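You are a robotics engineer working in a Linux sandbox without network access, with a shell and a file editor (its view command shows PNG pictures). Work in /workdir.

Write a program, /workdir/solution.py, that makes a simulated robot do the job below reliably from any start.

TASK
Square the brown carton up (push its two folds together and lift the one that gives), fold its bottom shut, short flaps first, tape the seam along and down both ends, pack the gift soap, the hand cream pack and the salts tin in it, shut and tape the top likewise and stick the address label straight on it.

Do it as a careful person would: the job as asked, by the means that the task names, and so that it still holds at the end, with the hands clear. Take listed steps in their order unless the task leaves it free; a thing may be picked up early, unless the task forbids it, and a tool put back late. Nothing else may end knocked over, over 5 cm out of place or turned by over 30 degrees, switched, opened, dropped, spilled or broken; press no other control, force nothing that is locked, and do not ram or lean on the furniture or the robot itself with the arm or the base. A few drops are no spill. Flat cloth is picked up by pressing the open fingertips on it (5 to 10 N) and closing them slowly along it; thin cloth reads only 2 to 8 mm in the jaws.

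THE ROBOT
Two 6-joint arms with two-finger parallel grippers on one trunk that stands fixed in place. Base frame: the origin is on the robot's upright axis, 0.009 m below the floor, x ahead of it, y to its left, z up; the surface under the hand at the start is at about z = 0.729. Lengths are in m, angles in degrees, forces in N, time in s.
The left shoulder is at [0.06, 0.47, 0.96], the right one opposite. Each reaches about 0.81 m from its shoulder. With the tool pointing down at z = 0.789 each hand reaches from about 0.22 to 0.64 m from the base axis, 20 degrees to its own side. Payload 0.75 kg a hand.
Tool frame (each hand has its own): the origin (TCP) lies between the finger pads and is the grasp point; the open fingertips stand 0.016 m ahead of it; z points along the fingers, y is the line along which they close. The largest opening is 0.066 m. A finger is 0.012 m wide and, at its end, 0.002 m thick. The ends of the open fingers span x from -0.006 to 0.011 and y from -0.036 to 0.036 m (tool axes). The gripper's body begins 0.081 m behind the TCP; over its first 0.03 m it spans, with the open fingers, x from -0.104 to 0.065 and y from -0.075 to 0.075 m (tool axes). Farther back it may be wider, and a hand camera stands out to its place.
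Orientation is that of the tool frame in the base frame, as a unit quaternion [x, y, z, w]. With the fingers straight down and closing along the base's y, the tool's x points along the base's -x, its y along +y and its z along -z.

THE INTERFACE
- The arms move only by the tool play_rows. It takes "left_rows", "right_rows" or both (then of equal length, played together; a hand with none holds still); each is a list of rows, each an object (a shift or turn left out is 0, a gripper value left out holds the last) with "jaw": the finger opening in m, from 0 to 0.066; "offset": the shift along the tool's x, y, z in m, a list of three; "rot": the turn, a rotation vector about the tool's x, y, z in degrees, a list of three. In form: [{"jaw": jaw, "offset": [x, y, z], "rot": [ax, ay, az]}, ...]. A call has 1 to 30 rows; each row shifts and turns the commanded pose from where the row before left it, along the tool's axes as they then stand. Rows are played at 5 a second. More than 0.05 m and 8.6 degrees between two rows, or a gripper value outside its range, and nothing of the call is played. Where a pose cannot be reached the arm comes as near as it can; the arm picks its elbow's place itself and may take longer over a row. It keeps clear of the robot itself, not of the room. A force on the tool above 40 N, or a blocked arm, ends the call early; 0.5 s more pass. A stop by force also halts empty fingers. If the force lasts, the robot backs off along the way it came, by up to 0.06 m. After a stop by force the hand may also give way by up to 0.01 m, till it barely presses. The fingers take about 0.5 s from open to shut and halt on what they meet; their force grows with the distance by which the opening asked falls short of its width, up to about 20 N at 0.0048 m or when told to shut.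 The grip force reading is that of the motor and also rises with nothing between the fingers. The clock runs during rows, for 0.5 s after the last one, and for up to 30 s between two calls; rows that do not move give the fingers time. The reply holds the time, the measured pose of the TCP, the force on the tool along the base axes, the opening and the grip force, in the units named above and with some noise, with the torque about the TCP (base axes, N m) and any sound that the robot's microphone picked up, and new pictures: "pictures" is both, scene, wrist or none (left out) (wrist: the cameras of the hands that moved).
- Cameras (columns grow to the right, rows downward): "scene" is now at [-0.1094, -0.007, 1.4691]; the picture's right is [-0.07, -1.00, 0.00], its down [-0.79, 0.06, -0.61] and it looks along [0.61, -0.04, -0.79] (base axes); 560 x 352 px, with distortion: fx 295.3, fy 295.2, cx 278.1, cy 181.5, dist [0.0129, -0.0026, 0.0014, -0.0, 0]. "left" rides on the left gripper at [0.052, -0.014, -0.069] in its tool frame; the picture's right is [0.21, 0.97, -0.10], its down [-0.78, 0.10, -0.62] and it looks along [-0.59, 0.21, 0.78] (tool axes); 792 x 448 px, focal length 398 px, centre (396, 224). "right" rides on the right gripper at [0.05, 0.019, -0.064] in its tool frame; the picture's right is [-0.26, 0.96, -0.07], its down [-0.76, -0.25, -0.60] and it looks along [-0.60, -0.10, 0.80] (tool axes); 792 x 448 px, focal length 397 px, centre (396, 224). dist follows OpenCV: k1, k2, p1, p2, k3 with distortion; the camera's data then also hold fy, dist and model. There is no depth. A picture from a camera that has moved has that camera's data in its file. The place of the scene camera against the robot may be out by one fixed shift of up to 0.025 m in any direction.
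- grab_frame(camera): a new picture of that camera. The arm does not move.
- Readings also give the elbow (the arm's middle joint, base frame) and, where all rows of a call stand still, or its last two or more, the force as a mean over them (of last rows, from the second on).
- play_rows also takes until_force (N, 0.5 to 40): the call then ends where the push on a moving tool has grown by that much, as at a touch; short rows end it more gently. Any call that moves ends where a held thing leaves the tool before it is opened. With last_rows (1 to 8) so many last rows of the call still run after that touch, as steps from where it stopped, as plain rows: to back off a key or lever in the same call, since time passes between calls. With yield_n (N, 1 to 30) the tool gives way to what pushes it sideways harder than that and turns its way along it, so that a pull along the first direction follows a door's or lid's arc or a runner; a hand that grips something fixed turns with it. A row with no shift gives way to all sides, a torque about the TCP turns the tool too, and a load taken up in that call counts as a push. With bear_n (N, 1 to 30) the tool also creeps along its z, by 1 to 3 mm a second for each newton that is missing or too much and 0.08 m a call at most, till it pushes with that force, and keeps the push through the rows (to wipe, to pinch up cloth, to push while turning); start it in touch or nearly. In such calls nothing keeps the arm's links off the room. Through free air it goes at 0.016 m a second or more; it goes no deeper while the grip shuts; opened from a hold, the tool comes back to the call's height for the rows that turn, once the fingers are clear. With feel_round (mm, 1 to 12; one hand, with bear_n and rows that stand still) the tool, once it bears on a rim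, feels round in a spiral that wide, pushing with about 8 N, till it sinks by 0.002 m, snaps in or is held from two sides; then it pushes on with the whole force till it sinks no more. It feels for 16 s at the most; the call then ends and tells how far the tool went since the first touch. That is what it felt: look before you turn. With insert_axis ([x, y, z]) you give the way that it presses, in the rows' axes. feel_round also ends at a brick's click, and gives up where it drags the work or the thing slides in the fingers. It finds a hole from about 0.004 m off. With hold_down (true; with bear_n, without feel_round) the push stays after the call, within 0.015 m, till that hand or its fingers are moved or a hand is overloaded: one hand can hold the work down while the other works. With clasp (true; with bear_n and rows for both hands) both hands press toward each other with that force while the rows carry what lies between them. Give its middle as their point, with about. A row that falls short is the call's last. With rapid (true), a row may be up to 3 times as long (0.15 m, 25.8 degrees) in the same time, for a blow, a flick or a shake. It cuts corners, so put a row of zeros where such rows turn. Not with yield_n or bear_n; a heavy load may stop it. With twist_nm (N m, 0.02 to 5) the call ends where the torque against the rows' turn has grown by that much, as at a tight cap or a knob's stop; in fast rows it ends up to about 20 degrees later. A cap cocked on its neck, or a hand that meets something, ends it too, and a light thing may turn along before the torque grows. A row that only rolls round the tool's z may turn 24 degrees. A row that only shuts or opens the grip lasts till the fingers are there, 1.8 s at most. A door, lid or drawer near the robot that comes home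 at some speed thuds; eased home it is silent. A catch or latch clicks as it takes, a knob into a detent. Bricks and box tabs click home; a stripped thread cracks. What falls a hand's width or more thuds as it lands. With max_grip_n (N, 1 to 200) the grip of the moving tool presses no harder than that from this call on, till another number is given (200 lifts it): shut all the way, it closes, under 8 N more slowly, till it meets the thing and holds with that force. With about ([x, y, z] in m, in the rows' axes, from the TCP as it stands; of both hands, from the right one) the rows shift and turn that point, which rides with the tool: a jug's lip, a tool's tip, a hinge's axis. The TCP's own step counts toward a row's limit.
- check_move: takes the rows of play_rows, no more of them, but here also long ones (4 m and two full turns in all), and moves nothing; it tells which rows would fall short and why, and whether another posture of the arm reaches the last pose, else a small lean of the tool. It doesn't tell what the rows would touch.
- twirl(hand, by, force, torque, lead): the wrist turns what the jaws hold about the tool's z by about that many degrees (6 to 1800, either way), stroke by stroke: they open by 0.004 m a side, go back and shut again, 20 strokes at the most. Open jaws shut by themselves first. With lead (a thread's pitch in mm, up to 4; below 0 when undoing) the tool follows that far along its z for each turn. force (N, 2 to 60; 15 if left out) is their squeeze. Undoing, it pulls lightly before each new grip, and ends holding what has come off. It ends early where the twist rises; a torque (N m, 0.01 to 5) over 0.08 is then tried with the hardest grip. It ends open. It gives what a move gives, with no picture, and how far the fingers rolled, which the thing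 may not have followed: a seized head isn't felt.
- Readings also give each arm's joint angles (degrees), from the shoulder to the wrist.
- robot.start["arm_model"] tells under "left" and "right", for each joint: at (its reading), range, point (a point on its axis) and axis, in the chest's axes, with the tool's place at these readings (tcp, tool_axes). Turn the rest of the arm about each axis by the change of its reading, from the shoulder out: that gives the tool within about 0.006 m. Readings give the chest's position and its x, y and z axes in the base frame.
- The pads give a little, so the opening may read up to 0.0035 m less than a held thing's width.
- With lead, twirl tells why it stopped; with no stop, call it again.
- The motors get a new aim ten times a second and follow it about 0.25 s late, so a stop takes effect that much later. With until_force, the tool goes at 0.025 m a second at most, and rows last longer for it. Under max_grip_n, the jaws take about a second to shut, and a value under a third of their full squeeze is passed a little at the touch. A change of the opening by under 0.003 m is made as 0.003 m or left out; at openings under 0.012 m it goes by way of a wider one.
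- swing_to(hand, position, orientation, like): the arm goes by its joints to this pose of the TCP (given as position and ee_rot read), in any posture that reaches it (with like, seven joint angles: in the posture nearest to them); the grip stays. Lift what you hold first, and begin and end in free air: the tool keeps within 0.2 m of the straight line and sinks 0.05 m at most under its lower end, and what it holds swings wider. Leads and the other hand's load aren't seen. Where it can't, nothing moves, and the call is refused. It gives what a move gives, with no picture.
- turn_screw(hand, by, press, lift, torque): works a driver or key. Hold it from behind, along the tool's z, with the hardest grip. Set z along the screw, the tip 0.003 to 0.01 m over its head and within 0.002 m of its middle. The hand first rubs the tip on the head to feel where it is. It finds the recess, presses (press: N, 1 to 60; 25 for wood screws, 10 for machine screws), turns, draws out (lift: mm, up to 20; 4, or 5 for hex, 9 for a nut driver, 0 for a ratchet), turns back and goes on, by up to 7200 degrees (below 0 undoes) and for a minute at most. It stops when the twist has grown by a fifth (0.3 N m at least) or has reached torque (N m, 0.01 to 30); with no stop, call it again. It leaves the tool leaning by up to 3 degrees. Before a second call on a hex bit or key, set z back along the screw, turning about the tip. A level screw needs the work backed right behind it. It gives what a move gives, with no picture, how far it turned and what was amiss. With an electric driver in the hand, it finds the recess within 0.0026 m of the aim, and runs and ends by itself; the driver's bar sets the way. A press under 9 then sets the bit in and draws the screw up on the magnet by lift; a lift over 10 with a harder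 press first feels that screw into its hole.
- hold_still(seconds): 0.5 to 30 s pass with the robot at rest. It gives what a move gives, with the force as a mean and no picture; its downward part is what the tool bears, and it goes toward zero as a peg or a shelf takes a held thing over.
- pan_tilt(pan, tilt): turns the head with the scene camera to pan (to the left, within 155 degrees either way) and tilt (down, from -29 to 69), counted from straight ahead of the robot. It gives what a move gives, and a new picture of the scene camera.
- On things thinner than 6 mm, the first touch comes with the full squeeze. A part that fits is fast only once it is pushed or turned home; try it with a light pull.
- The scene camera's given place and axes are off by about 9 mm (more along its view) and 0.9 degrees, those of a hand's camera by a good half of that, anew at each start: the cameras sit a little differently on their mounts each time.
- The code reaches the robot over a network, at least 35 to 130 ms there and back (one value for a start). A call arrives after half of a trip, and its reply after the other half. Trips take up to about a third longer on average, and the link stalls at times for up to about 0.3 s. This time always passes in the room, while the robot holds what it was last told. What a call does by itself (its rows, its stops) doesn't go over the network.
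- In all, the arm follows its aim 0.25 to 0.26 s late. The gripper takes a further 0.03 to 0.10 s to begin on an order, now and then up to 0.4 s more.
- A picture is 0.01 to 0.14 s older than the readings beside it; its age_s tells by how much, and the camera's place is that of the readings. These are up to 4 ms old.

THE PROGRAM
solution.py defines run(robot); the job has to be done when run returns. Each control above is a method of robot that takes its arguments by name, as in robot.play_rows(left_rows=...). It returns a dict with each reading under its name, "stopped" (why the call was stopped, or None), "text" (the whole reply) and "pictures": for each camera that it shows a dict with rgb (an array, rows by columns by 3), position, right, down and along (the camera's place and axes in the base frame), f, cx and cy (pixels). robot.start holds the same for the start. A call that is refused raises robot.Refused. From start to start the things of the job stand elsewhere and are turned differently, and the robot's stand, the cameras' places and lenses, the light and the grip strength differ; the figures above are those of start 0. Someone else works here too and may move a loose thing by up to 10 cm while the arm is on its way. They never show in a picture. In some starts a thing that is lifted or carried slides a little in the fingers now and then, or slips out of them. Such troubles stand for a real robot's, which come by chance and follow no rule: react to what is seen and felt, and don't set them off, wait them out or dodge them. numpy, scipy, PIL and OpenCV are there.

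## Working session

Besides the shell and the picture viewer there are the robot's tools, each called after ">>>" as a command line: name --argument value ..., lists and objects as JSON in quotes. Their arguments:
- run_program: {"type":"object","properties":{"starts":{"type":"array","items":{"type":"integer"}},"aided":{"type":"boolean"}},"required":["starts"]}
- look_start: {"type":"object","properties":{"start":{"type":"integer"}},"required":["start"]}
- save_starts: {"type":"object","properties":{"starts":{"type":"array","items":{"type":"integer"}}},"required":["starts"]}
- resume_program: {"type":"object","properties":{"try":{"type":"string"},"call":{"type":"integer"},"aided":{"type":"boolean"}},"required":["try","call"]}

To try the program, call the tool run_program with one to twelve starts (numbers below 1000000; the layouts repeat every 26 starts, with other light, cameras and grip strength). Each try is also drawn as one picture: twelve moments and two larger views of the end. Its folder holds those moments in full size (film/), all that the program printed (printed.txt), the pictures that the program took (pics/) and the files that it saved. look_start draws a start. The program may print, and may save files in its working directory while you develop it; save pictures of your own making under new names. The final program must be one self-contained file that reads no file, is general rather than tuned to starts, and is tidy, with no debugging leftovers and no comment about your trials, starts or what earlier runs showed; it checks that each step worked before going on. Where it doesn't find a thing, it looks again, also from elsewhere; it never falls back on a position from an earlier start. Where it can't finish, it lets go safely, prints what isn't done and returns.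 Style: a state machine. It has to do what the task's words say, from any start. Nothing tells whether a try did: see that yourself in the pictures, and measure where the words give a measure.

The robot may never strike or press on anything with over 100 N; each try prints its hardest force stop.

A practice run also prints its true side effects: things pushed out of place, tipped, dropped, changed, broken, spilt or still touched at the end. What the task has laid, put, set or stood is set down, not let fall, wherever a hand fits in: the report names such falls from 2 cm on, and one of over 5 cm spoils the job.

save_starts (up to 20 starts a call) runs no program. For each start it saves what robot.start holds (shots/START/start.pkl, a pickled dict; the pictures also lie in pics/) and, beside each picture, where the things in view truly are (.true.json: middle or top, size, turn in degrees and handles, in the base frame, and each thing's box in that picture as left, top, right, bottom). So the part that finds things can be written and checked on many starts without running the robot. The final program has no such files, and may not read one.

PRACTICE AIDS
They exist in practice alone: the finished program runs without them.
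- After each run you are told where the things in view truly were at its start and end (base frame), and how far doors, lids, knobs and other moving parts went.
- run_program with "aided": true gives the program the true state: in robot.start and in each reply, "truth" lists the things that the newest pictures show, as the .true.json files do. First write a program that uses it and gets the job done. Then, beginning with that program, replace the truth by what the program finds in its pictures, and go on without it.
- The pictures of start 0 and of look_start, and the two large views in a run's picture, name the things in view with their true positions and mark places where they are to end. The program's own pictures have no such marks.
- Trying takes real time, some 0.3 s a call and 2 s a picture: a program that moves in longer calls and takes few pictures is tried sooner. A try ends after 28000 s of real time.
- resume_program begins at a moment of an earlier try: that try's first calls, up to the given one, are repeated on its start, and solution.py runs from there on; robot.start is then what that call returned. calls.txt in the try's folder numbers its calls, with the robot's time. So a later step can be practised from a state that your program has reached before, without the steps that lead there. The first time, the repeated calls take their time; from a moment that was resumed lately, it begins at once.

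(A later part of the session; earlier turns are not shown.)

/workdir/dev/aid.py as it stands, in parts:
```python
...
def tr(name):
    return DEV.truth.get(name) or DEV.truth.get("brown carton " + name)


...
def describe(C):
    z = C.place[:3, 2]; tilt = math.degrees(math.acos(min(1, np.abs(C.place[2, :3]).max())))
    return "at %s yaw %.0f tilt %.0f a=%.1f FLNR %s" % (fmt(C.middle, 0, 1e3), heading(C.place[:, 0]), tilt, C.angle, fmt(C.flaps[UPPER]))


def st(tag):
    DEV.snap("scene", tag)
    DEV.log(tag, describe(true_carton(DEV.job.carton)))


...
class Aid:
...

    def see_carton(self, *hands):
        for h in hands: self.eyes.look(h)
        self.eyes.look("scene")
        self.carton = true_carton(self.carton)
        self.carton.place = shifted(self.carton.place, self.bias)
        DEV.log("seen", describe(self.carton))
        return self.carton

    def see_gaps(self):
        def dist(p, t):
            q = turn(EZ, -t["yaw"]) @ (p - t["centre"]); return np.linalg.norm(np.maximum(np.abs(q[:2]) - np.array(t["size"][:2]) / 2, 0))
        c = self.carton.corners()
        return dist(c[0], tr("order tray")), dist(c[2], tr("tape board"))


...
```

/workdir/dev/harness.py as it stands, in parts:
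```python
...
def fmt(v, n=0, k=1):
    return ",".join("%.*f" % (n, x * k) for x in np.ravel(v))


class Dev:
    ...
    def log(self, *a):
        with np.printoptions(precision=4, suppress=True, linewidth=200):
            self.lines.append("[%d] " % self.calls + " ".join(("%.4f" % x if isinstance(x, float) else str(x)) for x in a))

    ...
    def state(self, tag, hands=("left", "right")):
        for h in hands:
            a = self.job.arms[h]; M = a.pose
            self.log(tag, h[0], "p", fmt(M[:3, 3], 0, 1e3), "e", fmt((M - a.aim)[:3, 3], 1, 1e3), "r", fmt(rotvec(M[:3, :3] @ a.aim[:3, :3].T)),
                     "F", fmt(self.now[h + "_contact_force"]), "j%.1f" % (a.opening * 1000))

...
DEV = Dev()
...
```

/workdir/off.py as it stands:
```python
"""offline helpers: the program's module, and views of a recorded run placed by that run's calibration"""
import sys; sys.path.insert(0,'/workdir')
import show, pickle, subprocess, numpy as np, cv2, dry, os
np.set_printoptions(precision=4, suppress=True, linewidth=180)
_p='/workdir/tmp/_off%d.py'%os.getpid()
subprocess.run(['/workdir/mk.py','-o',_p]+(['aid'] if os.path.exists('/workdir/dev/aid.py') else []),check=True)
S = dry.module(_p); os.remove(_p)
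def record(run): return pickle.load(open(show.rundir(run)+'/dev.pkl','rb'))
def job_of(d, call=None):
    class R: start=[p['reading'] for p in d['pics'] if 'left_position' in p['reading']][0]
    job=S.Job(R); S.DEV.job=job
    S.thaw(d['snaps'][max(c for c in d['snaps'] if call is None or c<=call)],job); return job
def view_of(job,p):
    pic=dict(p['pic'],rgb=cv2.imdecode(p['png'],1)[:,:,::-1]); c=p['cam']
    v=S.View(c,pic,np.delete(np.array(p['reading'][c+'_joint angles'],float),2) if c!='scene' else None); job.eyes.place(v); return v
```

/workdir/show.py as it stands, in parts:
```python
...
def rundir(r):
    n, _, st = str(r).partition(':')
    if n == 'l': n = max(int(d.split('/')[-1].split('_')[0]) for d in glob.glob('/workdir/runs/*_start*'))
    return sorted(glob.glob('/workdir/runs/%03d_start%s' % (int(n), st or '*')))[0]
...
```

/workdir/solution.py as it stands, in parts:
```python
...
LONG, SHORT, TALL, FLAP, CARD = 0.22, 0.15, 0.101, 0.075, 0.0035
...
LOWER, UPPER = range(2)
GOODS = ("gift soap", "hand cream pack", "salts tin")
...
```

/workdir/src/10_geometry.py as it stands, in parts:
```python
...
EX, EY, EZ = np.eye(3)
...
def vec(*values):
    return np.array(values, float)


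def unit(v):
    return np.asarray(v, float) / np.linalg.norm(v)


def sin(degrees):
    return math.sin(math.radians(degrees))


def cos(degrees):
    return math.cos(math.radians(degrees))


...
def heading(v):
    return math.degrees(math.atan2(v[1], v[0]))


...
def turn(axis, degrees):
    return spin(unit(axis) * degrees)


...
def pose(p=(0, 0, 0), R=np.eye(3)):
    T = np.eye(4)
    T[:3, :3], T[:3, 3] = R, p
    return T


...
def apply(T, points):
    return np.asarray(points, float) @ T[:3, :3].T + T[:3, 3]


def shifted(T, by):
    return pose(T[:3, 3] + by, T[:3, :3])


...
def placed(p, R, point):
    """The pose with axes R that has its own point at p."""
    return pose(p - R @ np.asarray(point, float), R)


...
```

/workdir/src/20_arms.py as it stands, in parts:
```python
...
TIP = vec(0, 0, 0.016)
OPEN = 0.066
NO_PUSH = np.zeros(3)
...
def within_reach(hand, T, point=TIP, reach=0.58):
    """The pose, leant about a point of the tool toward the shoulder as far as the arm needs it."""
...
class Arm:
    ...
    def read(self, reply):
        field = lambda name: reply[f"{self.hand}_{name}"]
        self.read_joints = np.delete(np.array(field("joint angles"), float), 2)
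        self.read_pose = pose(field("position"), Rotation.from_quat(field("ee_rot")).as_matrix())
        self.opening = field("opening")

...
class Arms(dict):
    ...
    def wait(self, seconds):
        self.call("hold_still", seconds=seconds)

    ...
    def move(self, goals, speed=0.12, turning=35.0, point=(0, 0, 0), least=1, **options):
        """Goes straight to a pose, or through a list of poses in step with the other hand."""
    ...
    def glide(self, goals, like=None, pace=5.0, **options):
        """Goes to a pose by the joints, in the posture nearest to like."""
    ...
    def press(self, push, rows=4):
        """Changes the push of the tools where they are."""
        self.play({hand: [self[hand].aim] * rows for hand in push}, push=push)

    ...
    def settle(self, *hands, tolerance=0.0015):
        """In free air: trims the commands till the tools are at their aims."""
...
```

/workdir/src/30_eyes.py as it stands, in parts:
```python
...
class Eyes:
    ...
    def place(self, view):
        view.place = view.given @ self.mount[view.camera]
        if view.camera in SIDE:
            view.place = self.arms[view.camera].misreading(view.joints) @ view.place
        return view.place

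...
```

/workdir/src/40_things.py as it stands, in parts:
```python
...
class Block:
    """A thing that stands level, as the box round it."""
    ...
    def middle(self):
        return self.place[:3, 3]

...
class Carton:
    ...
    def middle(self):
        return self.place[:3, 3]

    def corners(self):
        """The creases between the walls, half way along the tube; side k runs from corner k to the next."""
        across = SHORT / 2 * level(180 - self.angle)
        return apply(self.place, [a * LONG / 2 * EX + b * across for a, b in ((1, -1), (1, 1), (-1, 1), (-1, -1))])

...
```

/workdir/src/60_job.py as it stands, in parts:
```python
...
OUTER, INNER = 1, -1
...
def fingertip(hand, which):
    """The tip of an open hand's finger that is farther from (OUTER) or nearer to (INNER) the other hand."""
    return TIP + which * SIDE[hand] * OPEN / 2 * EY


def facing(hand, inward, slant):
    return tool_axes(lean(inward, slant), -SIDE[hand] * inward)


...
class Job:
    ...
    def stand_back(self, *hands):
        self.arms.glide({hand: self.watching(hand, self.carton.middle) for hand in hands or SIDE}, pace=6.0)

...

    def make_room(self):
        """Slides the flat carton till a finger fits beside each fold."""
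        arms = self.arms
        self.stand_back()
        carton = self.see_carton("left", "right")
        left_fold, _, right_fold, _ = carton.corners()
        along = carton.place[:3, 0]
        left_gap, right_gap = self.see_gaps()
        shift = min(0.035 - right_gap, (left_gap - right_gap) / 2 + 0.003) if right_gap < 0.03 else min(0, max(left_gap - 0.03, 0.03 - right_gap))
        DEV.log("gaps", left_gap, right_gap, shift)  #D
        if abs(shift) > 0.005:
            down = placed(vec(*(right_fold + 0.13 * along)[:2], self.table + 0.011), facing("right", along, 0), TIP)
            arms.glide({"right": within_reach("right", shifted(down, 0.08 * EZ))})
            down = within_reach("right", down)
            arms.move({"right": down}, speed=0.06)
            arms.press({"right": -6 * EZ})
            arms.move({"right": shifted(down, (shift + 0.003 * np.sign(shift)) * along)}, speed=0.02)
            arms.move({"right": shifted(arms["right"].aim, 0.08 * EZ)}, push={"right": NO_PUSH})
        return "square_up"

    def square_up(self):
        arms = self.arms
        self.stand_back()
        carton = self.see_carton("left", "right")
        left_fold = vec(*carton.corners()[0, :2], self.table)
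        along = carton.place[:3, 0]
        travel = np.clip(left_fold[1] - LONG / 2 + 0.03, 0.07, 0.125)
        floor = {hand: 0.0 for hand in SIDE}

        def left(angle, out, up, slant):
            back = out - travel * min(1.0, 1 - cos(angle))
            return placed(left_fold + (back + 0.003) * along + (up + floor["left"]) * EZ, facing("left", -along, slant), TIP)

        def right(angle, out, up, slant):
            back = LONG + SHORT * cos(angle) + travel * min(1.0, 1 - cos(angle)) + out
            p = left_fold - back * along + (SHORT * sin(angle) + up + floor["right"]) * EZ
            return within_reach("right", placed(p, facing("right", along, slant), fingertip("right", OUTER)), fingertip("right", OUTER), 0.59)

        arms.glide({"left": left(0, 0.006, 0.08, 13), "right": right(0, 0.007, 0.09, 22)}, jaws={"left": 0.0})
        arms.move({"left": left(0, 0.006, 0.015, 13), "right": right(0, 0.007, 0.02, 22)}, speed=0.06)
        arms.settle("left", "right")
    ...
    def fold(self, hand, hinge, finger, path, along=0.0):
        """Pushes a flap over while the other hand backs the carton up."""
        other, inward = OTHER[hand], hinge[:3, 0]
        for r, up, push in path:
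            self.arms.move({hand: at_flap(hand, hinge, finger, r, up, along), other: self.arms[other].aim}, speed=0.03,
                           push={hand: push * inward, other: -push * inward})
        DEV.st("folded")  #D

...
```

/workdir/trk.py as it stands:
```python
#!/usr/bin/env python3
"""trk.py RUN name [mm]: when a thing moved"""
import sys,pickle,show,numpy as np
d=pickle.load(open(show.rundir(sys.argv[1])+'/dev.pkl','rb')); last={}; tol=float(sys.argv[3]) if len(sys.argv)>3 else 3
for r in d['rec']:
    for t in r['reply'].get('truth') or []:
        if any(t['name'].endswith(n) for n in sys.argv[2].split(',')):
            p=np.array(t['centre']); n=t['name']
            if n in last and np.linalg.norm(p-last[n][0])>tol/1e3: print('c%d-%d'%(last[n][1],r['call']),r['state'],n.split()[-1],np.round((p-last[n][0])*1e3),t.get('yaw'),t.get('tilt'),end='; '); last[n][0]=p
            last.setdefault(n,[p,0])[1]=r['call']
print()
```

```bash
cd /workdir && cat > ed.py <<'E'
"""helpers for editing src: put(file, 'def name', text) replaces a def/class block; sub(file, old, new)"""
import re, glob
def path(f): return glob.glob('/workdir/src/%s*' % f)[0] if str(f)[0].isdigit() else '/workdir/' + f
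def sub(f, old, new, n=1):
    p = path(f); s = open(p).read(); assert s.count(old) == n or (n == 0 and old in s), (s.count(old), old); open(p, 'w').write(s.replace(old, new))
def put(f, text, after=None):
    """replaces the def of the same name and indent (first line of text), or adds it after another def / at the end"""
    p = path(f); L = open(p).read().split('\n'); text = text.strip('\n')
    m = re.search(r'^( *)(def|class) (\w+)', text, re.M); ind = m.group(1)
    def span(name):
        for i, l in enumerate(L):
            if re.match(r'%s(def|class) %s\b' % (ind, name), l):
                j = i + 1
                while j < len(L) and (not L[j].strip() or L[j].startswith(ind + ' ')): j += 1
                while not L[j - 1].strip(): j -= 1
                while L[i - 1].startswith(ind + '@'): i -= 1
                return i, j
    s = span(m.group(3)); gap = [''] * (1 if ind else 2)
    if s: L[s[0]:s[1]] = text.split('\n')
    elif after: j = span(after)[1]; L[j:j] = gap + text.split('\n')
    else:
        while not L[-1].strip(): L.pop()
        L += gap + text.split('\n') + ['']
    open(p, 'w').write('\n'.join(L))
def puts(f, text, after=None):
    ind = re.search(r'^( *)(def|class) ', text, re.M).group(1)
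    for part in re.split(r'\n\n+(?=%s(?:def|class|@)\b)' % ind, text.strip('\n')):
        put(f, part, after); after = re.search(r'(?:def|class) (\w+)', part).group(1)
def drop(f, name, ind='    '):
    put(f, '%sdef %s(): @@DROP' % (ind, name)); p = path(f); s = open(p).read()
    open(p, 'w').write(re.sub(r'\n\n+ *def \w+\(\): @@DROP', '', s))
E
cat > df <<'E'
#!/usr/bin/env python3
"""df name...: prints defs from src"""
import sys,re,glob
for n in sys.argv[1:]:
  for p in sorted(glob.glob('/workdir/src/*.py'))+['/workdir/dev/aid.py']:
    L=open(p).read().split('\n')
    for i,l in enumerate(L):
        m=re.match(r'( *)(def|class) %s\b'%n,l)
        if m:
            j=i+1
            while j<len(L) and (not L[j].strip() or L[j].startswith(m.group(1)+' ')): j+=1
            print('\n'.join(L[i:j]).rstrip())
        elif re.match(r'(\w+, )*%s(, \w+)* ='%n,l): print(l)
E
chmod +x df; ./py - <<'E'
from ed import *
puts(60, '''
    def make_room(self):
        """Slides the flat carton till a finger fits beside each fold."""
        arms = self.arms
        self.stand_back()
        carton = self.see_carton("left", "right")
        left_fold, _, right_fold, _ = carton.corners()
        along = carton.place[:3, 0]
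        edge = np.outer(np.linspace(-1, 1, 11), (TALL / 2 + FLAP) * carton.place[:3, 2])

        def room(shift):
            left, right = left_fold + shift, right_fold + shift
            return min(self.tray.gap(left) - 0.02, self.tray.gap(left + edge), self.board.gap(right) - 0.008, self.board.gap(right + edge) + 0.005,
                       np.linalg.norm((right - 0.015 * along - apply(self.gun, ROLL))[:2]) - ROLL_RADIUS - 0.026,
                       *[good.gap(left + 0.02 * along) - 0.028 for good in self.goods.values()])

        if room(0) < 0.003:
            shifts = [vec(x, y, 0) for x in np.linspace(-0.06, 0.06, 13) for y in np.linspace(-0.06, 0.06, 25)]
            shift = max(shifts, key=lambda s: min(room(s), 0.009) - 0.08 * np.linalg.norm(s))
            down = within_reach("right", placed(vec(*carton.middle[:2], self.table + 0.011), facing("right", along, 0), TIP))
            arms.glide({"right": within_reach("right", shifted(down, 0.08 * EZ))})
            arms.move({"right": down}, speed=0.06)
            arms.press({"right": -6 * EZ})
            arms.move({"right": within_reach("right", shifted(down, shift))}, speed=0.02, push={"right": 2 * unit(shift + 1e-6) - 6 * EZ})
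            arms.press({"right": -4 * EZ})
            arms.move({"right": within_reach("right", shifted(arms["right"].aim, 0.08 * EZ))}, push={"right": NO_PUSH})
            DEV.log("shift", shift)  #D
        return "square_up"

    def square_up(self):
        """Pushes the two folds together, lifts the right one and bends the creases past square so that they stay."""
        arms = self.arms
        self.stand_back()
        carton = self.see_carton("left", "right")
        left_fold = vec(*carton.corners()[0, :2], self.table)
        along = carton.place[:3, 0]
        travel = np.clip(left_fold[1] - LONG / 2 + 0.03, 0.07, 0.125)

        def left(angle, out=0.0, up=0.001):
            roll, slant = np.interp(angle, (7, 16), (0, 90)), np.interp(angle, (40, 90), (0, 42))
            axes = turn(np.cross(along, EZ), -slant) @ turn(EZ, roll) @ facing("left", -along, 16)
            return placed(left_fold + (out - travel * min(1.0, 1 - cos(angle))) * along + up * EZ, axes, fingertip("left", OUTER) + 0.006 * EX)

        def right(angle, out=0.0, up=0.0):
            out += np.interp(angle, (45, 85), (0, 0.005))
            up += np.interp(angle, (0, 10, 30, 60), (0.011, 0.009, 0.003, -0.005))
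            slant = np.interp(angle, (45, 85), (14, -12))
            back = LONG + SHORT * cos(angle) + travel * min(1.0, 1 - cos(angle)) + out
            T = placed(left_fold - back * along + (SHORT * sin(angle) + up) * EZ, facing("right", along, slant), fingertip("right", OUTER))
            return within_reach("right", T, fingertip("right", OUTER), 0.59)

        def bend(angle, force, **options):
            arms.move({"left": left(angle), "right": right(angle)}, push={"left": -force * along - 1.5 * EZ, "right": force * along},
                      point=fingertip("left", OUTER), **options)
            DEV.st("a%d" % angle); DEV.log("span", np.linalg.norm(apply(arms["left"].pose, fingertip("left", OUTER)) - apply(arms["right"].pose, fingertip("right", OUTER))))  #D

        arms.glide({"left": left(0, 0.006, 0.08), "right": right(0, 0.006, 0.09)})
        arms.move({"left": left(0, 0.006, 0.0015), "right": right(0, 0.006)}, speed=0.05)
        arms.settle("left", "right", tolerance=0.001)
        arms.move({"left": left(0), "right": right(0)}, speed=0.01)
        arms.press({"left": -6 * along, "right": 6 * along}, rows=6)
        bend(5, 8, speed=0.015)
        bend(7, 15, least=6)
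        for angle, force in ((11, 12), (16, 10), (30, 6), (45, 4), (60, 2.5), (75, 2), (85, 2), (95, 2)):
            bend(angle, force, speed=0.04)
        arms.press({"right": along - 6 * EZ})
        arms.move({"left": [left(95, 0.03, 0.05), left(70, 0.16, 0.2)]}, push={"left": NO_PUSH})
        DEV.st("alone")  #D
        arms.move({"right": [right(angle) for angle in (105, 115, 125, 135)]}, speed=0.04)
        DEV.st("over"); DEV.state("", ["right"])  #D
        arms.wait(14)
        arms.move({"right": [right(angle, 0.003, 0.008) for angle in (120, 105, 90, 75)] + [right(75, 0.005, 0.11)]}, speed=0.05, push={"right": NO_PUSH})
        DEV.st("free")  #D
        return "stand_up"
''')
drop('dev/aid.py','see_gaps')
put('dev/aid.py','''
    def see_things(self):
        B = lambda t: Block(t["centre"] + self.bias, t["yaw"], t["size"])
        self.tray, self.board = B(tr("order tray")), B(tr("tape board"))
        self.gun = B(tr("red tape gun")).place
        self.goods = {g: B(tr(g)) for g in GOODS}
''', 'see_carton')
sub('dev/aid.py','''        DEV.log("seen", describe(self.carton))
''','''        DEV.log("seen", describe(self.carton))
        if not hasattr(self, "tray"): self.see_things()
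''')
E
./mk.py -r 48:22 make_room -s fold_short_flaps --dry aid
```

```text
resume runs/048_start22 67
dry: 128 calls make_room square_up stand_up fold_short_flaps
```

>>> resume_program --try "runs/048_start22" --call 67 --aided true

```text
start 22: the program ran to its end; ended at 136 s after 34 calls; force stops 1, the hardest at 45 N; side effects: none; picture: runs/052_start22/film.png
truly, at the start (base frame, m): brown carton middle [0.456, 0.044, 0.714], turned -83.0 degrees; gift soap middle [0.354, 0.282, 0.734], turned -12.0 degrees; brown carton inside top [0.412, 0.039, 0.791], turned -83.0 degrees; hand cream pack middle [0.42, 0.352, 0.734], turned 159.0 degrees; salts tin middle [0.426, 0.411, 0.741], turned -12.0 degrees; address label middle [0.484, -0.452, 0.796], turned -85.0 degrees; brown carton back bottom flap middle [0.387, -0.116, 0.723], turned to 0.0 degrees (shut 90.0, open 0.0); brown carton front bottom flap middle [0.368, 0.033, 0.714], turned to 0.0 degrees (shut 90.0, open 0.0); brown carton left bottom flap middle [0.367, 0.068, 0.721], turned to 0.0 degrees (shut 90.0, open 0.0); carton leaflet middle [0.68, 0.347, 0.845], turned -87.0 degrees; order tray middle [0.41, 0.34, 0.718], turned -27.0 degrees; brown carton back wall middle [0.476, -0.104, 0.723], turned to 178.0 degrees (shut 90.0, open 0.0); brown carton left wall middle [0.452, 0.079, 0.721], turned to 2.0 degrees (shut 90.0, open 0.0); brown carton back top flap middle [0.564, -0.093, 0.723], turned to 0.0 degrees (shut 90.0, open 0.0); brown carton front top flap middle [0.544, 0.056, 0.714], turned to 0.0 degrees (shut 90.0, open 0.0); red tape gun middle [0.465, -0.308, 0.749], turned 5.0 degrees
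truly, at the end (base frame, m): brown carton middle [0.475, 0.043, 0.714], turned -83.0 degrees; gift soap middle [0.354, 0.282, 0.734], turned -12.0 degrees; brown carton inside top [0.431, 0.038, 0.791], turned -83.0 degrees; hand cream pack middle [0.42, 0.352, 0.734], turned 159.0 degrees; salts tin middle [0.426, 0.411, 0.741], turned -12.0 degrees; address label middle [0.484, -0.452, 0.796], turned -85.0 degrees; brown carton left wall middle [0.471, 0.078, 0.721], turned to 2.0 degrees (shut 90.0, open 0.0); brown carton left top flap middle [0.555, 0.088, 0.721], turned to 0.1 degrees (shut 90.0, open 0.0); brown carton back wall middle [0.493, -0.106, 0.723], turned to 178.0 degrees (shut 90.0, open 0.0); brown carton left bottom flap middle [0.386, 0.068, 0.721], turned to 0.1 degrees (shut 90.0, open 0.0); brown carton front top flap middle [0.563, 0.054, 0.714], turned to 0.3 degrees (shut 90.0, open 0.0); brown carton back bottom flap middle [0.405, -0.117, 0.723], turned to 0.3 degrees (shut 90.0, open 0.0); brown carton back top flap middle [0.581, -0.095, 0.723], turned to 0.2 degrees (shut 90.0, open 0.0); brown carton front bottom flap middle [0.387, 0.032, 0.714], turned to 0.0 degrees (shut 90.0, open 0.0); red tape gun middle [0.466, -0.309, 0.749], turned 4.0 degrees; order tray middle [0.41, 0.34, 0.718], turned -27.0 degrees
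truly, parts that move: brown carton back bottom flap turns from 90 (shut) to 0 (open) degrees: 0 at the start, 0 to 0.3 on the way, 0.3 at the end; brown carton front bottom flap turns from 90 (shut) to 0 (open) degrees: 0 at the start, 0 to 0 on the way, 0 at the end; brown carton left bottom flap turns from 90 (shut) to 0 (open) degrees: 0 at the start, 0 to 0.1 on the way, 0.1 at the end; brown carton back wall turns from 90 (shut) to 0 (open) degrees: 178 at the start, 166.7 to 178 on the way, 178 at the end; brown carton left wall turns from 90 (shut) to 0 (open) degrees: 2 at the start, 2 to 13.4 on the way, 2 at the end; brown carton back top flap turns from 90 (shut) to 0 (open) degrees: 0 at the start, 0 to 0.2 on the way, 0.2 at the end; brown carton front top flap turns from 90 (shut) to 0 (open) degrees: 0 at the start, 0 to 0.3 on the way, 0.3 at the end; brown carton right bottom flap turns from 90 (shut) to 0 (open) degrees: -0 at the start, -0 to 0.1 on the way, 0.1 at the end
ERR
```

```bash
cd /workdir && ./lg l 110 | sed 's/FLNR.*//' | tr '\n' ';'; ./trk.py l gun,tin,soap,pack,tray
```

```text
[67] == make_room t=88;[71] seen at 466,-30,723 yaw 97 tilt 0 a=2.0 ;[77] shift [0.   0.02 0.  ];[77] == square_up t=105;[81] seen at 471,-17,723 yaw 97 tilt 0 a=2.0 ;[86] settle l p 457,146,742 e -0.1,0.3,-0.1 r -0,-0,-0 F -9,7,5 j66.0;[86] settle r p 491,-178,750 e 0.6,1.1,0.2 r 0,-0,-0 F -3,0,2 j65.6;[90] a5 at 471,-18,722 yaw 96 tilt 1 a=2.0 ;[90] span 0.3691;[92] a7 at 471,-18,724 yaw 96 tilt 0 a=6.2 ;[92] span 0.3686;[94] a11 at 473,-18,730 yaw 96 tilt 0 a=10.4 ;[94] span 0.3732;[96] a16 at 473,-19,735 yaw 96 tilt 0 a=13.3 ;[96] span 0.3774;[98] a30 at 476,-21,750 yaw 96 tilt 5 a=13.3 ;[98] span 0.3778;[100] a45 at 480,-23,763 yaw 96 tilt 10 a=13.4 ;[100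] span 0.3776;[101] STOPPED stopped in row 3 (left hand): the force on the tool passed its limit at 45 N (the readings are f;[101] TROUBLE square_up:717 bend:705 move:308 play:293 Trouble('stopped in row 3 (left hand): the force on the;
```

```bash
cd /workdir && ./show.py l -t square_up:a -s 0.66 -c 3
```

```text
(no output)
```

View /workdir/tmp/a.png

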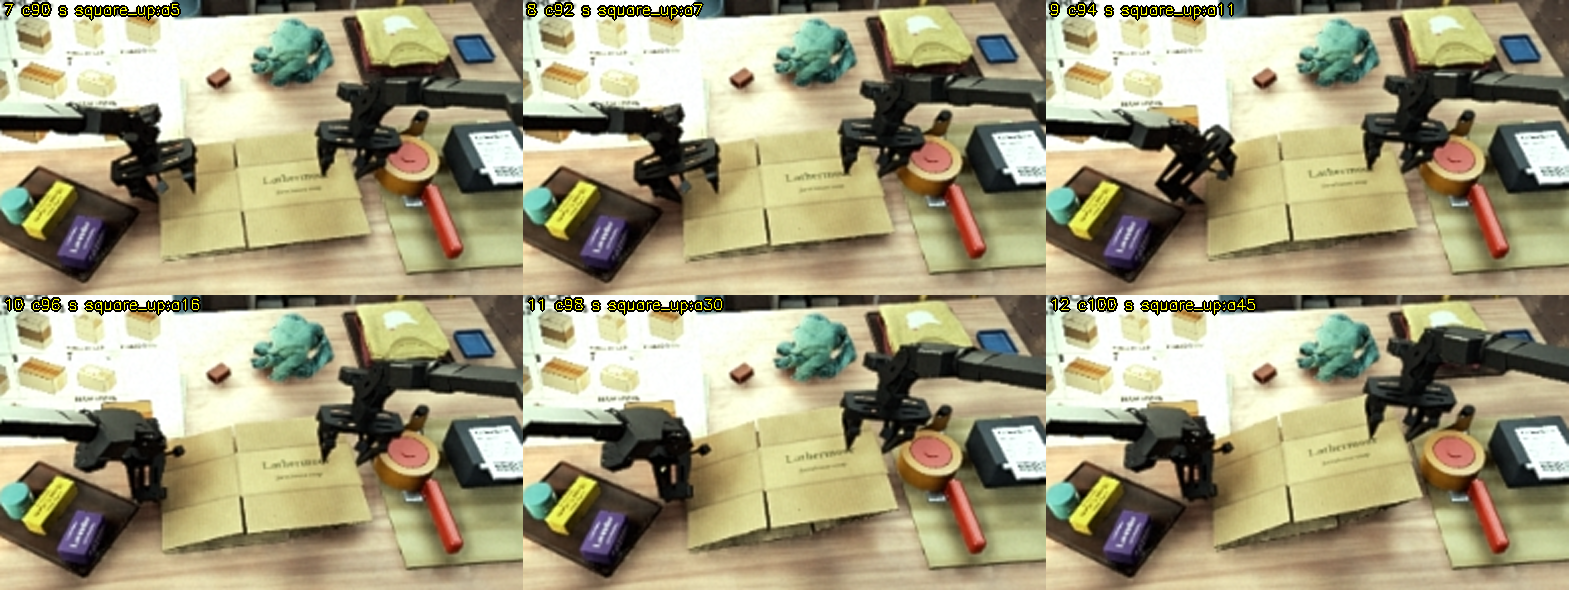

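```bash
cd /workdir && cat > rec.py <<'E'
#!/usr/bin/env python3
"""rec.py RUN l|r c0 c1: readings"""
import sys; sys.path.insert(0,'/workdir')
from off import *
d=record(sys.argv[1]); f=S.fmt
for r in d['rec']:
    if int(sys.argv[3])<=r['call']<=int(sys.argv[4]) and r['what'][0]!='grab_frame':
        for h in ('left','right'):
            if h[0] in sys.argv[2]:
                a=job_of(d,r['call']).arms[h]
                print(r['call'],h[0],'p',f(a.pose[:3,3],0,1e3),'e',f((a.pose-a.aim)[:3,3],0,1e3),'q',f(a.joints),'F',f(r['reply'][h+'_contact_force']),'ff',f(a.push[:3]),'j',f(a.opening,1,1e3),r['reply'].get('heard') or '',(r['reply'].get('stopped') or '')[:int(sys.argv[5]) if len(sys.argv)>5 else 0])
E
./rec.py l l 93 101 400
```

```text
93 l p 475,150,742 e 2,-0,0 q 37,43,90,4,31,79 F 9,6,0 ff 1,-12,-2 j 66.0  
95 l p 478,173,742 e 3,1,-0 q 40,44,89,-18,38,148 F -10,20,7 ff 1,-10,-2 j 66.0  
97 l p 480,169,742 e 4,6,-0 q 40,45,87,-18,39,149 F -12,19,7 ff 1,-6,-2 j 66.0  
99 l p 484,166,741 e 7,14,-0 q 39,45,87,-16,36,147 F 2,5,11 ff 0,-4,-2 j 66.0  
101 l p 484,168,741 e 5,29,2 q 37,42,93,-7,27,138 F -6,5,1 ff 0,-2,-2 j 66.0  stopped in row 3 (left hand): the force on the tool passed its limit at 45 N (the readings are from after the stop); the commanded pose is now the measured one
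```

```bash
cd /workdir && ./py - <<'E'
from ed import *
sub(60,'((11, 12), (16, 10), (30, 6), (45, 4), (60, 2.5), (75, 2), (85, 2), (95, 2))','((11, 15), (16, 15), (25, 13), (35, 10), (45, 7), (53, 6), (60, 5), (75, 3.5), (85, 3), (95, 3))')
sub(60,'fingertip("left", OUTER) + 0.006 * EX)','fingertip("left", OUTER) + 0.013 * EX)')
sub(60,'left_fold + (out - travel * min(1.0, 1 - cos(angle))) * along + up * EZ','left_fold + (out - travel * min(1.0, 1 - cos(angle))) * along + (up + 0.02 * sin(slant)) * EZ')
E
./mk.py -r 52 square_up -s fold_short_flaps --dry aid
```

```text
resume runs/052_start22 77
dry: 132 calls square_up stand_up fold_short_flaps
```

>>> resume_program --try "runs/052_start22" --call 77 --aided true

```text
start 22: the program ran to its end; ended at 205 s after 58 calls; force stops 0; side effects: none; picture: runs/053_start22/film.png
truly, at the start (base frame, m): brown carton middle [0.456, 0.044, 0.714], turned -83.0 degrees; gift soap middle [0.354, 0.282, 0.734], turned -12.0 degrees; brown carton inside top [0.412, 0.039, 0.791], turned -83.0 degrees; hand cream pack middle [0.42, 0.352, 0.734], turned 159.0 degrees; salts tin middle [0.426, 0.411, 0.741], turned -12.0 degrees; address label middle [0.484, -0.452, 0.796], turned -85.0 degrees; brown carton back bottom flap middle [0.387, -0.116, 0.723], turned to 0.0 degrees (shut 90.0, open 0.0); brown carton front bottom flap middle [0.368, 0.033, 0.714], turned to 0.0 degrees (shut 90.0, open 0.0); brown carton left bottom flap middle [0.367, 0.068, 0.721], turned to 0.0 degrees (shut 90.0, open 0.0); carton leaflet middle [0.68, 0.347, 0.845], turned -87.0 degrees; order tray middle [0.41, 0.34, 0.718], turned -27.0 degrees; brown carton back wall middle [0.476, -0.104, 0.723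], turned to 178.0 degrees (shut 90.0, open 0.0); brown carton left wall middle [0.452, 0.079, 0.721], turned to 2.0 degrees (shut 90.0, open 0.0); brown carton back top flap middle [0.564, -0.093, 0.723], turned to 0.0 degrees (shut 90.0, open 0.0); brown carton front top flap middle [0.544, 0.056, 0.714], turned to 0.0 degrees (shut 90.0, open 0.0); red tape gun middle [0.465, -0.308, 0.749], turned 5.0 degrees
truly, at the end (base frame, m): brown carton middle [0.428, -0.171, 0.752], turned 158.0 degrees; gift soap middle [0.354, 0.282, 0.734], turned -12.0 degrees; brown carton inside top [0.423, -0.119, 0.823], turned 158.0 degrees; hand cream pack middle [0.42, 0.352, 0.734], turned 159.0 degrees; salts tin middle [0.426, 0.411, 0.741], turned -12.0 degrees; address label middle [0.484, -0.452, 0.796], turned -85.0 degrees; brown carton back bottom flap middle [0.32, -0.031, 0.762], turned to -14.0 degrees (shut 90.0, open 0.0); brown carton back wall middle [0.289, -0.113, 0.755], turned to 160.8 degrees (shut 90.0, open 0.0); brown carton left bottom flap middle [0.488, -0.103, 0.79], turned to 0.0 degrees (shut 90.0, open 0.0); brown carton left wall middle [0.455, -0.181, 0.792], turned to 19.2 degrees (shut 90.0, open 0.0); brown carton back top flap middle [0.254, -0.195, 0.758], turned to -1.1 degrees (shut 90.0, open 0.0); brown carton front bottom flap middle [0.463, -0.089, 0.75], turned to 1.1 degrees (shut 90.0, open 0.0); brown carton left top flap middle [0.422, -0.26, 0.794], turned to -0.1 degrees (shut 90.0, open 0.0); brown carton front top flap middle [0.394, -0.253, 0.755], turned to 1.2 degrees (shut 90.0, open 0.0); order tray middle [0.41, 0.34, 0.718], turned -27.0 degrees; red tape gun middle [0.466, -0.309, 0.749], turned 4.0 degrees
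truly, parts that move: brown carton back bottom flap turns from 90 (shut) to 0 (open) degrees: 0 at the start, -36.4 to 0.1 on the way, -14 at the end; brown carton front bottom flap turns from 90 (shut) to 0 (open) degrees: 0 at the start, 0 to 1.1 on the way, 1.1 at the end; brown carton left bottom flap turns from 90 (shut) to 0 (open) degrees: 0 at the start, 0 to 0.1 on the way, 0 at the end; brown carton back wall turns from 90 (shut) to 0 (open) degrees: 178 at the start, 121.9 to 178 on the way, 160.8 at the end; brown carton left wall turns from 90 (shut) to 0 (open) degrees: 2 at the start, 2 to 58.1 on the way, 19.2 at the end; brown carton back top flap turns from 90 (shut) to 0 (open) degrees: 0 at the start, -5.3 to 0 on the way, -1.1 at the end; brown carton front top flap turns from 90 (shut) to 0 (open) degrees: 0 at the start, 0 to 1.7 on the way, 1.2 at the end; brown carton right bottom flap turns from 90 (shut) to 0 (open) degrees: -0 at the start, -2.8 to 1.3 on the way, 1.3 at the end
```

```bash
cd /workdir && ./lg l 110 | sed 's/FLNR.*//' | tr '\n' ';'; ./trk.py l gun,tin,soap,pack,tray
```

```text
[77] == square_up t=105;[81] seen at 471,-17,723 yaw 97 tilt 0 a=2.0 ;[86] settle l p 464,148,741 e -0.2,1.7,-1.3 r 0,0,0 F 7,-4,-4 j66.0;[86] settle r p 490,-178,750 e -0.6,0.9,-0.2 r 0,-0,0 F 13,8,-5 j65.6;[90] a5 at 471,-18,721 yaw 96 tilt 1 a=2.0 ;[90] span 0.3692;[92] a7 at 471,-18,724 yaw 96 tilt 1 a=2.0 ;[92] span 0.3691;[94] a11 at 472,-17,729 yaw 96 tilt 0 a=9.8 ;[94] span 0.3737;[96] a16 at 470,-16,736 yaw 97 tilt 0 a=15.2 ;[96] span 0.3766;[98] a25 at 470,-15,746 yaw 97 tilt 0 a=24.0 ;[98] span 0.3728;[100] a35 at 471,-15,758 yaw 98 tilt 0 a=33.9 ;[100] span 0.3658;[102] a45 at 472,-15,767 yaw 97 tilt 0 a=42.4 ;[102] span 0.3578;[104] a53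 at 472,-18,777 yaw 97 tilt 1 a=52.6 ;[104] span 0.3446;[106] a60 at 473,-19,782 yaw 97 tilt 1 a=58.1 ;[106] span 0.3369;[108] a75 at 486,-74,750 yaw 99 tilt 1 a=24.5 ;[108] span 0.2877;[110] a85 at 488,-85,752 yaw 99 tilt 2 a=24.5 ;[110] span 0.2715;[112] a95 at 489,-90,753 yaw 99 tilt 2 a=24.6 ;[112] span 0.2495;[115] alone at 489,-90,753 yaw 99 tilt 2 a=24.6 ;[117] over at 489,-90,753 yaw 99 tilt 2 a=24.6 ;[117]  r p 459,-5,823 e -4.4,0.6,-8.9 r -1,1,1 F -15,-20,2 j66.0;[120] free at 489,-90,753 yaw 99 tilt 2 a=24.6 ;[120] == stand_up t=172;[124] seen at 489,-90,758 yaw 99 tilt 2 a=24.6 ;[129] pinch at 507,-71,753 yaw 105 tilt 1 a=27.0 ;[129]  r p 453,-163,794 e 0.0,1.1,0.8 r 1,-0,0 F -3,-6,8 j2.4;[135] stands at 359,-142,754 yaw -22 tilt 19 a=160.8 ;[135] == fold_short_flaps t=205;
```

```bash
cd /workdir && ./py - <<'E'
from ed import *
sub(60,'''            out += np.interp(angle, (45, 85), (0, 0.005))
            up += np.interp(angle, (0, 10, 30, 60), (0.011, 0.009, 0.003, -0.005))
            slant = np.interp(angle, (45, 85), (14, -12))
''','''            out += np.interp(angle, (30, 90, 135), (0, 0.004, 0.022))
            up += np.interp(angle, (0, 10, 30, 70), (0.011, 0.009, 0.003, -0.015))
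            slant = np.interp(angle, (30, 60), (14, 20))
''')
E
./mk.py -r 52 square_up -s fold_short_flaps --dry aid
```

```text
resume runs/052_start22 77
dry: 132 calls square_up stand_up fold_short_flaps
```

>>> resume_program --try "runs/052_start22" --call 77 --aided true

```text
start 22: the program ran to its end; ended at 185 s after 49 calls; force stops 0; side effects: parcel right is still touched; parcel right bottom is still touched; picture: runs/054_start22/film.png
truly, at the start (base frame, m): brown carton middle [0.456, 0.044, 0.714], turned -83.0 degrees; gift soap middle [0.354, 0.282, 0.734], turned -12.0 degrees; brown carton inside top [0.412, 0.039, 0.791], turned -83.0 degrees; hand cream pack middle [0.42, 0.352, 0.734], turned 159.0 degrees; salts tin middle [0.426, 0.411, 0.741], turned -12.0 degrees; address label middle [0.484, -0.452, 0.796], turned -85.0 degrees; brown carton back bottom flap middle [0.387, -0.116, 0.723], turned to 0.0 degrees (shut 90.0, open 0.0); brown carton front bottom flap middle [0.368, 0.033, 0.714], turned to 0.0 degrees (shut 90.0, open 0.0); brown carton left bottom flap middle [0.367, 0.068, 0.721], turned to 0.0 degrees (shut 90.0, open 0.0); carton leaflet middle [0.68, 0.347, 0.845], turned -87.0 degrees; order tray middle [0.41, 0.34, 0.718], turned -27.0 degrees; brown carton back wall middle [0.476, -0.104, 0.723], turned to 178.0 degrees (shut 90.0, open 0.0); brown carton left wall middle [0.452, 0.079, 0.721], turned to 2.0 degrees (shut 90.0, open 0.0); brown carton back top flap middle [0.564, -0.093, 0.723], turned to 0.0 degrees (shut 90.0, open 0.0); brown carton front top flap middle [0.544, 0.056, 0.714], turned to 0.0 degrees (shut 90.0, open 0.0); red tape gun middle [0.465, -0.308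, 0.749], turned 5.0 degrees
truly, at the end (base frame, m): brown carton middle [0.319, -0.481, 0.828], turned -113.0 degrees; gift soap middle [0.354, 0.282, 0.734], turned -12.0 degrees; hand cream pack middle [0.42, 0.352, 0.734], turned 159.0 degrees; salts tin middle [0.426, 0.411, 0.741], turned -12.0 degrees; brown carton right wall middle [0.27, -0.49, 0.945], turned to 98.1 degrees (shut 90.0, open 0.0); brown carton back wall middle [0.282, -0.353, 0.904], turned to 81.9 degrees (shut 90.0, open 0.0); brown carton right top flap middle [0.348, -0.488, 0.978], turned to 0.0 degrees (shut 90.0, open 0.0); brown carton right bottom flap middle [0.192, -0.493, 0.911], turned to -0.2 degrees (shut 90.0, open 0.0); brown carton back top flap middle [0.363, -0.35, 0.939], turned to 0.1 degrees (shut 90.0, open 0.0); brown carton back bottom flap middle [0.201, -0.356, 0.869], turned to 1.3 degrees (shut 90.0, open 0.0); brown carton front top flap middle [0.401, -0.477, 0.864], turned to 1.3 degrees (shut 90.0, open 0.0); brown carton front bottom flap middle [0.238, -0.483, 0.793], turned to 0.7 degrees (shut 90.0, open 0.0); brown carton left wall middle [0.332, -0.343, 0.788], turned to 98.1 degrees (shut 90.0, open 0.0); brown carton left top flap middle [0.41, -0.34, 0.821], turned to -0.2 degrees (shut 90.0, open 0.0); order tray middle [0.41, 0.34, 0.718], turned -27.0 degrees; label feeder middle [0.51, -0.45, 0.758], turned -85.0 degrees
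truly, parts that move: brown carton back bottom flap turns from 90 (shut) to 0 (open) degrees: 0 at the start, 0 to 1.4 on the way, 1.3 at the end; brown carton front bottom flap turns from 90 (shut) to 0 (open) degrees: 0 at the start, 0 to 0.7 on the way, 0.7 at the end; brown carton left bottom flap turns from 90 (shut) to 0 (open) degrees: 0 at the start, 0 to 2.5 on the way, 2.1 at the end; brown carton back wall turns from 90 (shut) to 0 (open) degrees: 178 at the start, 45 to 178 on the way, 81.9 at the end; brown carton left wall turns from 90 (shut) to 0 (open) degrees: 2 at the start, 2 to 135 on the way, 98.1 at the end; brown carton back top flap turns from 90 (shut) to 0 (open) degrees: 0 at the start, 0 to 0.1 on the way, 0.1 at the end; brown carton front top flap turns from 90 (shut) to 0 (open) degrees: 0 at the start, 0 to 1.4 on the way, 1.3 at the end; brown carton left top flap turns from 90 (shut) to 0 (open) degrees: 0 at the start, -0.2 to 0 on the way, -0.2 at the end
ERR
```

```bash
cd /workdir && ./lg l 110 | sed 's/FLNR.*//' | tail -n +15 | tr '\n' ';'; ./trk.py l gun,tin,soap,pack,tray
```

```text
[100] a35 at 470,-17,757 yaw 98 tilt 0 a=32.8 ;[100] span 0.3663;[102] a45 at 470,-16,765 yaw 97 tilt 0 a=40.1 ;[102] span 0.3594;[104] a53 at 473,-18,772 yaw 97 tilt 1 a=47.5 ;[104] span 0.3518;[106] a60 at 474,-19,778 yaw 97 tilt 1 a=53.4 ;[106] span 0.3434;[108] a75 at 476,-23,787 yaw 99 tilt 2 a=64.9 ;[108] span 0.3255;[110] a85 at 480,-23,792 yaw 98 tilt 2 a=74.6 ;[110] span 0.3087;[112] a95 at 480,-14,796 yaw 98 tilt 3 a=86.3 ;[112] span 0.2855;[115] alone at 477,-14,791 yaw 100 tilt 0 a=82.7 ;[117] over at 473,5,769 yaw 99 tilt 0 a=135.0 ;[117]  r p 479,-28,854 e 7.0,0.9,20.2 r 1,-2,-0 F -17,-18,23 j65.6;[120] free at 477,-117,830 yaw 100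 tilt 30 a=99.6 ;[120] == stand_up t=170;[124] seen at 369,-302,879 yaw 158 tilt 31 a=82.8 ;[126] TROUBLE stand_up:738 move:308 play:280 plan:232 posture:216 Trouble('the right arm cannot reach [ 0.249 ;c96-124 stand_up gun [ 14. -25.   0.] 27.0 0; 
```

```bash
cd /workdir && ./show.py l 12 14 15 16 17 20 -s 0.66 -c 3 --crop 150,60,450,240; ./rec.py l r 107 120
```

```text
107 r p 495,-142,880 e 10,-10,8 q 31,36,73,20,63,17 F -10,-12,7 ff -0,3,0 j 66.0  
109 r p 496,-131,889 e 13,-9,12 q 32,37,70,20,64,19 F -11,-13,10 ff -0,3,0 j 66.0  
111 r p 493,-108,896 e 12,-2,19 q 34,38,67,20,64,21 F -9,-10,14 ff -0,3,0 j 65.6  
113 r p 493,-108,896 e 11,-3,19 q 34,38,67,19,64,21 F 9,2,24 ff -0,1,-6 j 65.2  
114 r p 493,-109,896 e 12,-4,19 q 34,38,67,19,64,21 F -0,-3,20 ff -0,1,-6 j 65.6  
116 r p 479,-28,854 e 7,1,20 q 41,50,53,17,65,29 F -17,-18,23 ff -0,1,-6 j 65.6  
118 r p 479,-27,854 e 7,2,20 q 41,50,52,17,65,28 F -13,-14,21 ff -0,1,-6 j 65.2  
119 r p 485,-138,974 e -0,-1,-8 q 32,32,61,18,79,23 F 1,1,-8 ff 0,0,0 j 66.0  
```

View /workdir/tmp/a.png

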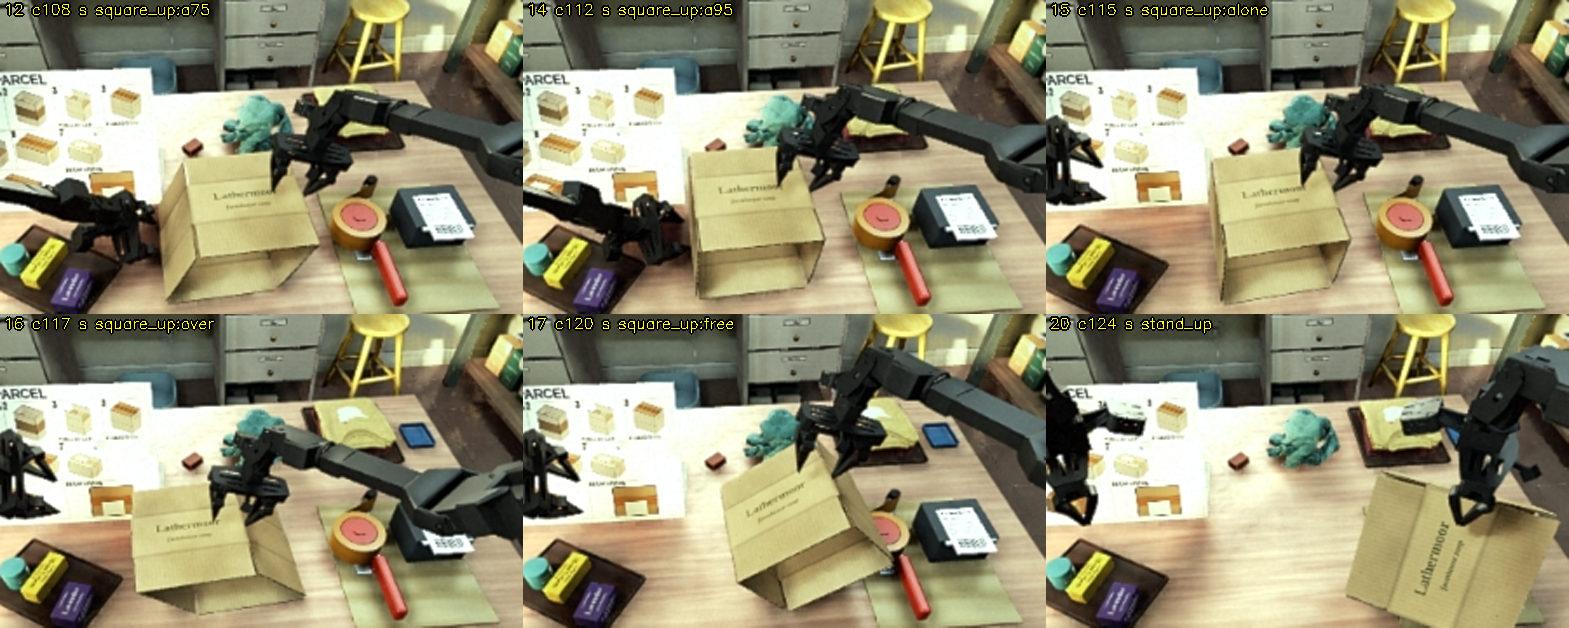

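```bash
cd /workdir && ./py - <<'E'
from ed import *
put(60, '''
    def square_up(self):
        """Pushes the two folds together, lifts the right one and bends the creases past square so that they stay."""
        arms = self.arms
        self.stand_back()
        carton = self.see_carton("left", "right")
        left_fold = vec(*carton.corners()[0, :2], self.table)
        along = carton.place[:3, 0]
        travel = np.clip(left_fold[1] - LONG / 2 + 0.2, 0.07, 0.14)

        def left(angle, out=0.0, up=0.0025):
            roll, slant = np.interp(angle, (8, 17), (0, 90)), np.interp(angle, (40, 100), (0, 50))
            axes = turn(np.cross(EZ, along), slant) @ turn(EZ, roll) @ facing("left", -along, 16)
            p = left_fold + (out - travel * min(1.0, 1 - cos(angle))) * along + (up + 0.035 * sin(slant) ** 2) * EZ
            return placed(p, axes, fingertip("left", OUTER) + 0.013 * EX)

        def right(angle, out=0.0, up=0.005):
            slant = np.interp(angle, (60, 95, 100), (14, 0, -8))
            back = LONG + SHORT * cos(angle) + travel * min(1.0, 1 - cos(angle)) + out
            p = left_fold - back * along + (SHORT * sin(angle) + up + OPEN * max(0.0, sin(-slant))) * EZ
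            return within_reach("right", placed(p, facing("right", along, slant), fingertip("right", OUTER)), fingertip("right", OUTER), 0.59)

        def bend(angle, force, **options):
            arms.move({"left": left(angle), "right": right(angle)}, push={"left": -force * along, "right": force * along},
                      point=fingertip("left", OUTER), **options)
            DEV.st("a%d" % angle); DEV.lines[-1] += " span %.0f" % (1e3 * np.linalg.norm(apply(arms["left"].pose, fingertip("left", OUTER)) - apply(arms["right"].pose, fingertip("right", OUTER))))  #D

        arms.glide({"left": left(2, 0.006, 0.08), "right": right(2, 0.006, 0.09)})
        arms.move({"left": left(2, 0.006), "right": right(2, 0.006)}, speed=0.05)
        arms.settle("left", "right", tolerance=0.001)
        arms.move({"left": left(2), "right": right(2)}, speed=0.01)
        bend(2, 8, least=8)
        bend(8, 16, least=10)
        for angle, force in ((17, 15), (26, 13), (36, 10), (46, 7.5), (60, 5.5), (75, 4), (95, 3.5), (100, 3)):
            bend(angle, force, speed=0.04)
        arms.press({"left": NO_PUSH, "right": along - 6 * EZ})
        arms.move({"left": [left(100, 0.03, 0.05), left(70, 0.16, 0.2)]})
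        DEV.st("alone")  #D
        arms.move({"right": [right(angle) for angle in (108, 117, 126, 135)]}, speed=0.04)
        DEV.st("over"); DEV.state("", ["right"])  #D
        arms.wait(12)
        arms.move({"right": [right(120, 0, 0.01), right(105, 0, 0.025), right(95, 0, 0.1)]}, speed=0.05, push={"right": NO_PUSH})
        DEV.st("free")  #D
        return "stand_up"
''')
sub('dev/aid.py','''a=%.1f FLNR %s" % (fmt(C.middle, 0, 1e3), heading(C.place[:, 0]), tilt, C.angle, fmt(C.flaps[UPPER]))''','''a=%.0f" % (fmt(C.middle, 0, 1e3), heading(C.place[:, 0]), tilt, C.angle) + (" FLNR " + fmt(C.flaps[UPPER]) if np.abs(C.flaps[UPPER]).max() > 3 else "")''')
sub('dev/aid.py','"at %s yaw %.0f tilt %.0f a=','"%s y%.0f t%.0f a')
E
cat > lg <<'E'
#!/bin/bash
cd /workdir; cat $(python3 -c "import show; print(show.rundir('${1:-l}'))")/log.txt | grep -E "${3:-.}" | cut -c1-${2:-200} | sed -E 's/^\[([0-9]+)\]/\1/'
E
./mk.py -r 52 square_up -s fold_long_flaps --dry aid
```

```text
resume runs/052_start22 77
ERR
dry:
134
calls
square_up stand_up fold_short_flaps
[134] TROUBLE fold_short_flaps:799 set_carton:764 move:308 play:280 plan:232 posture:216 Trouble('the right arm cannot reach [ 0.518 -0.101  0.919]')
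```

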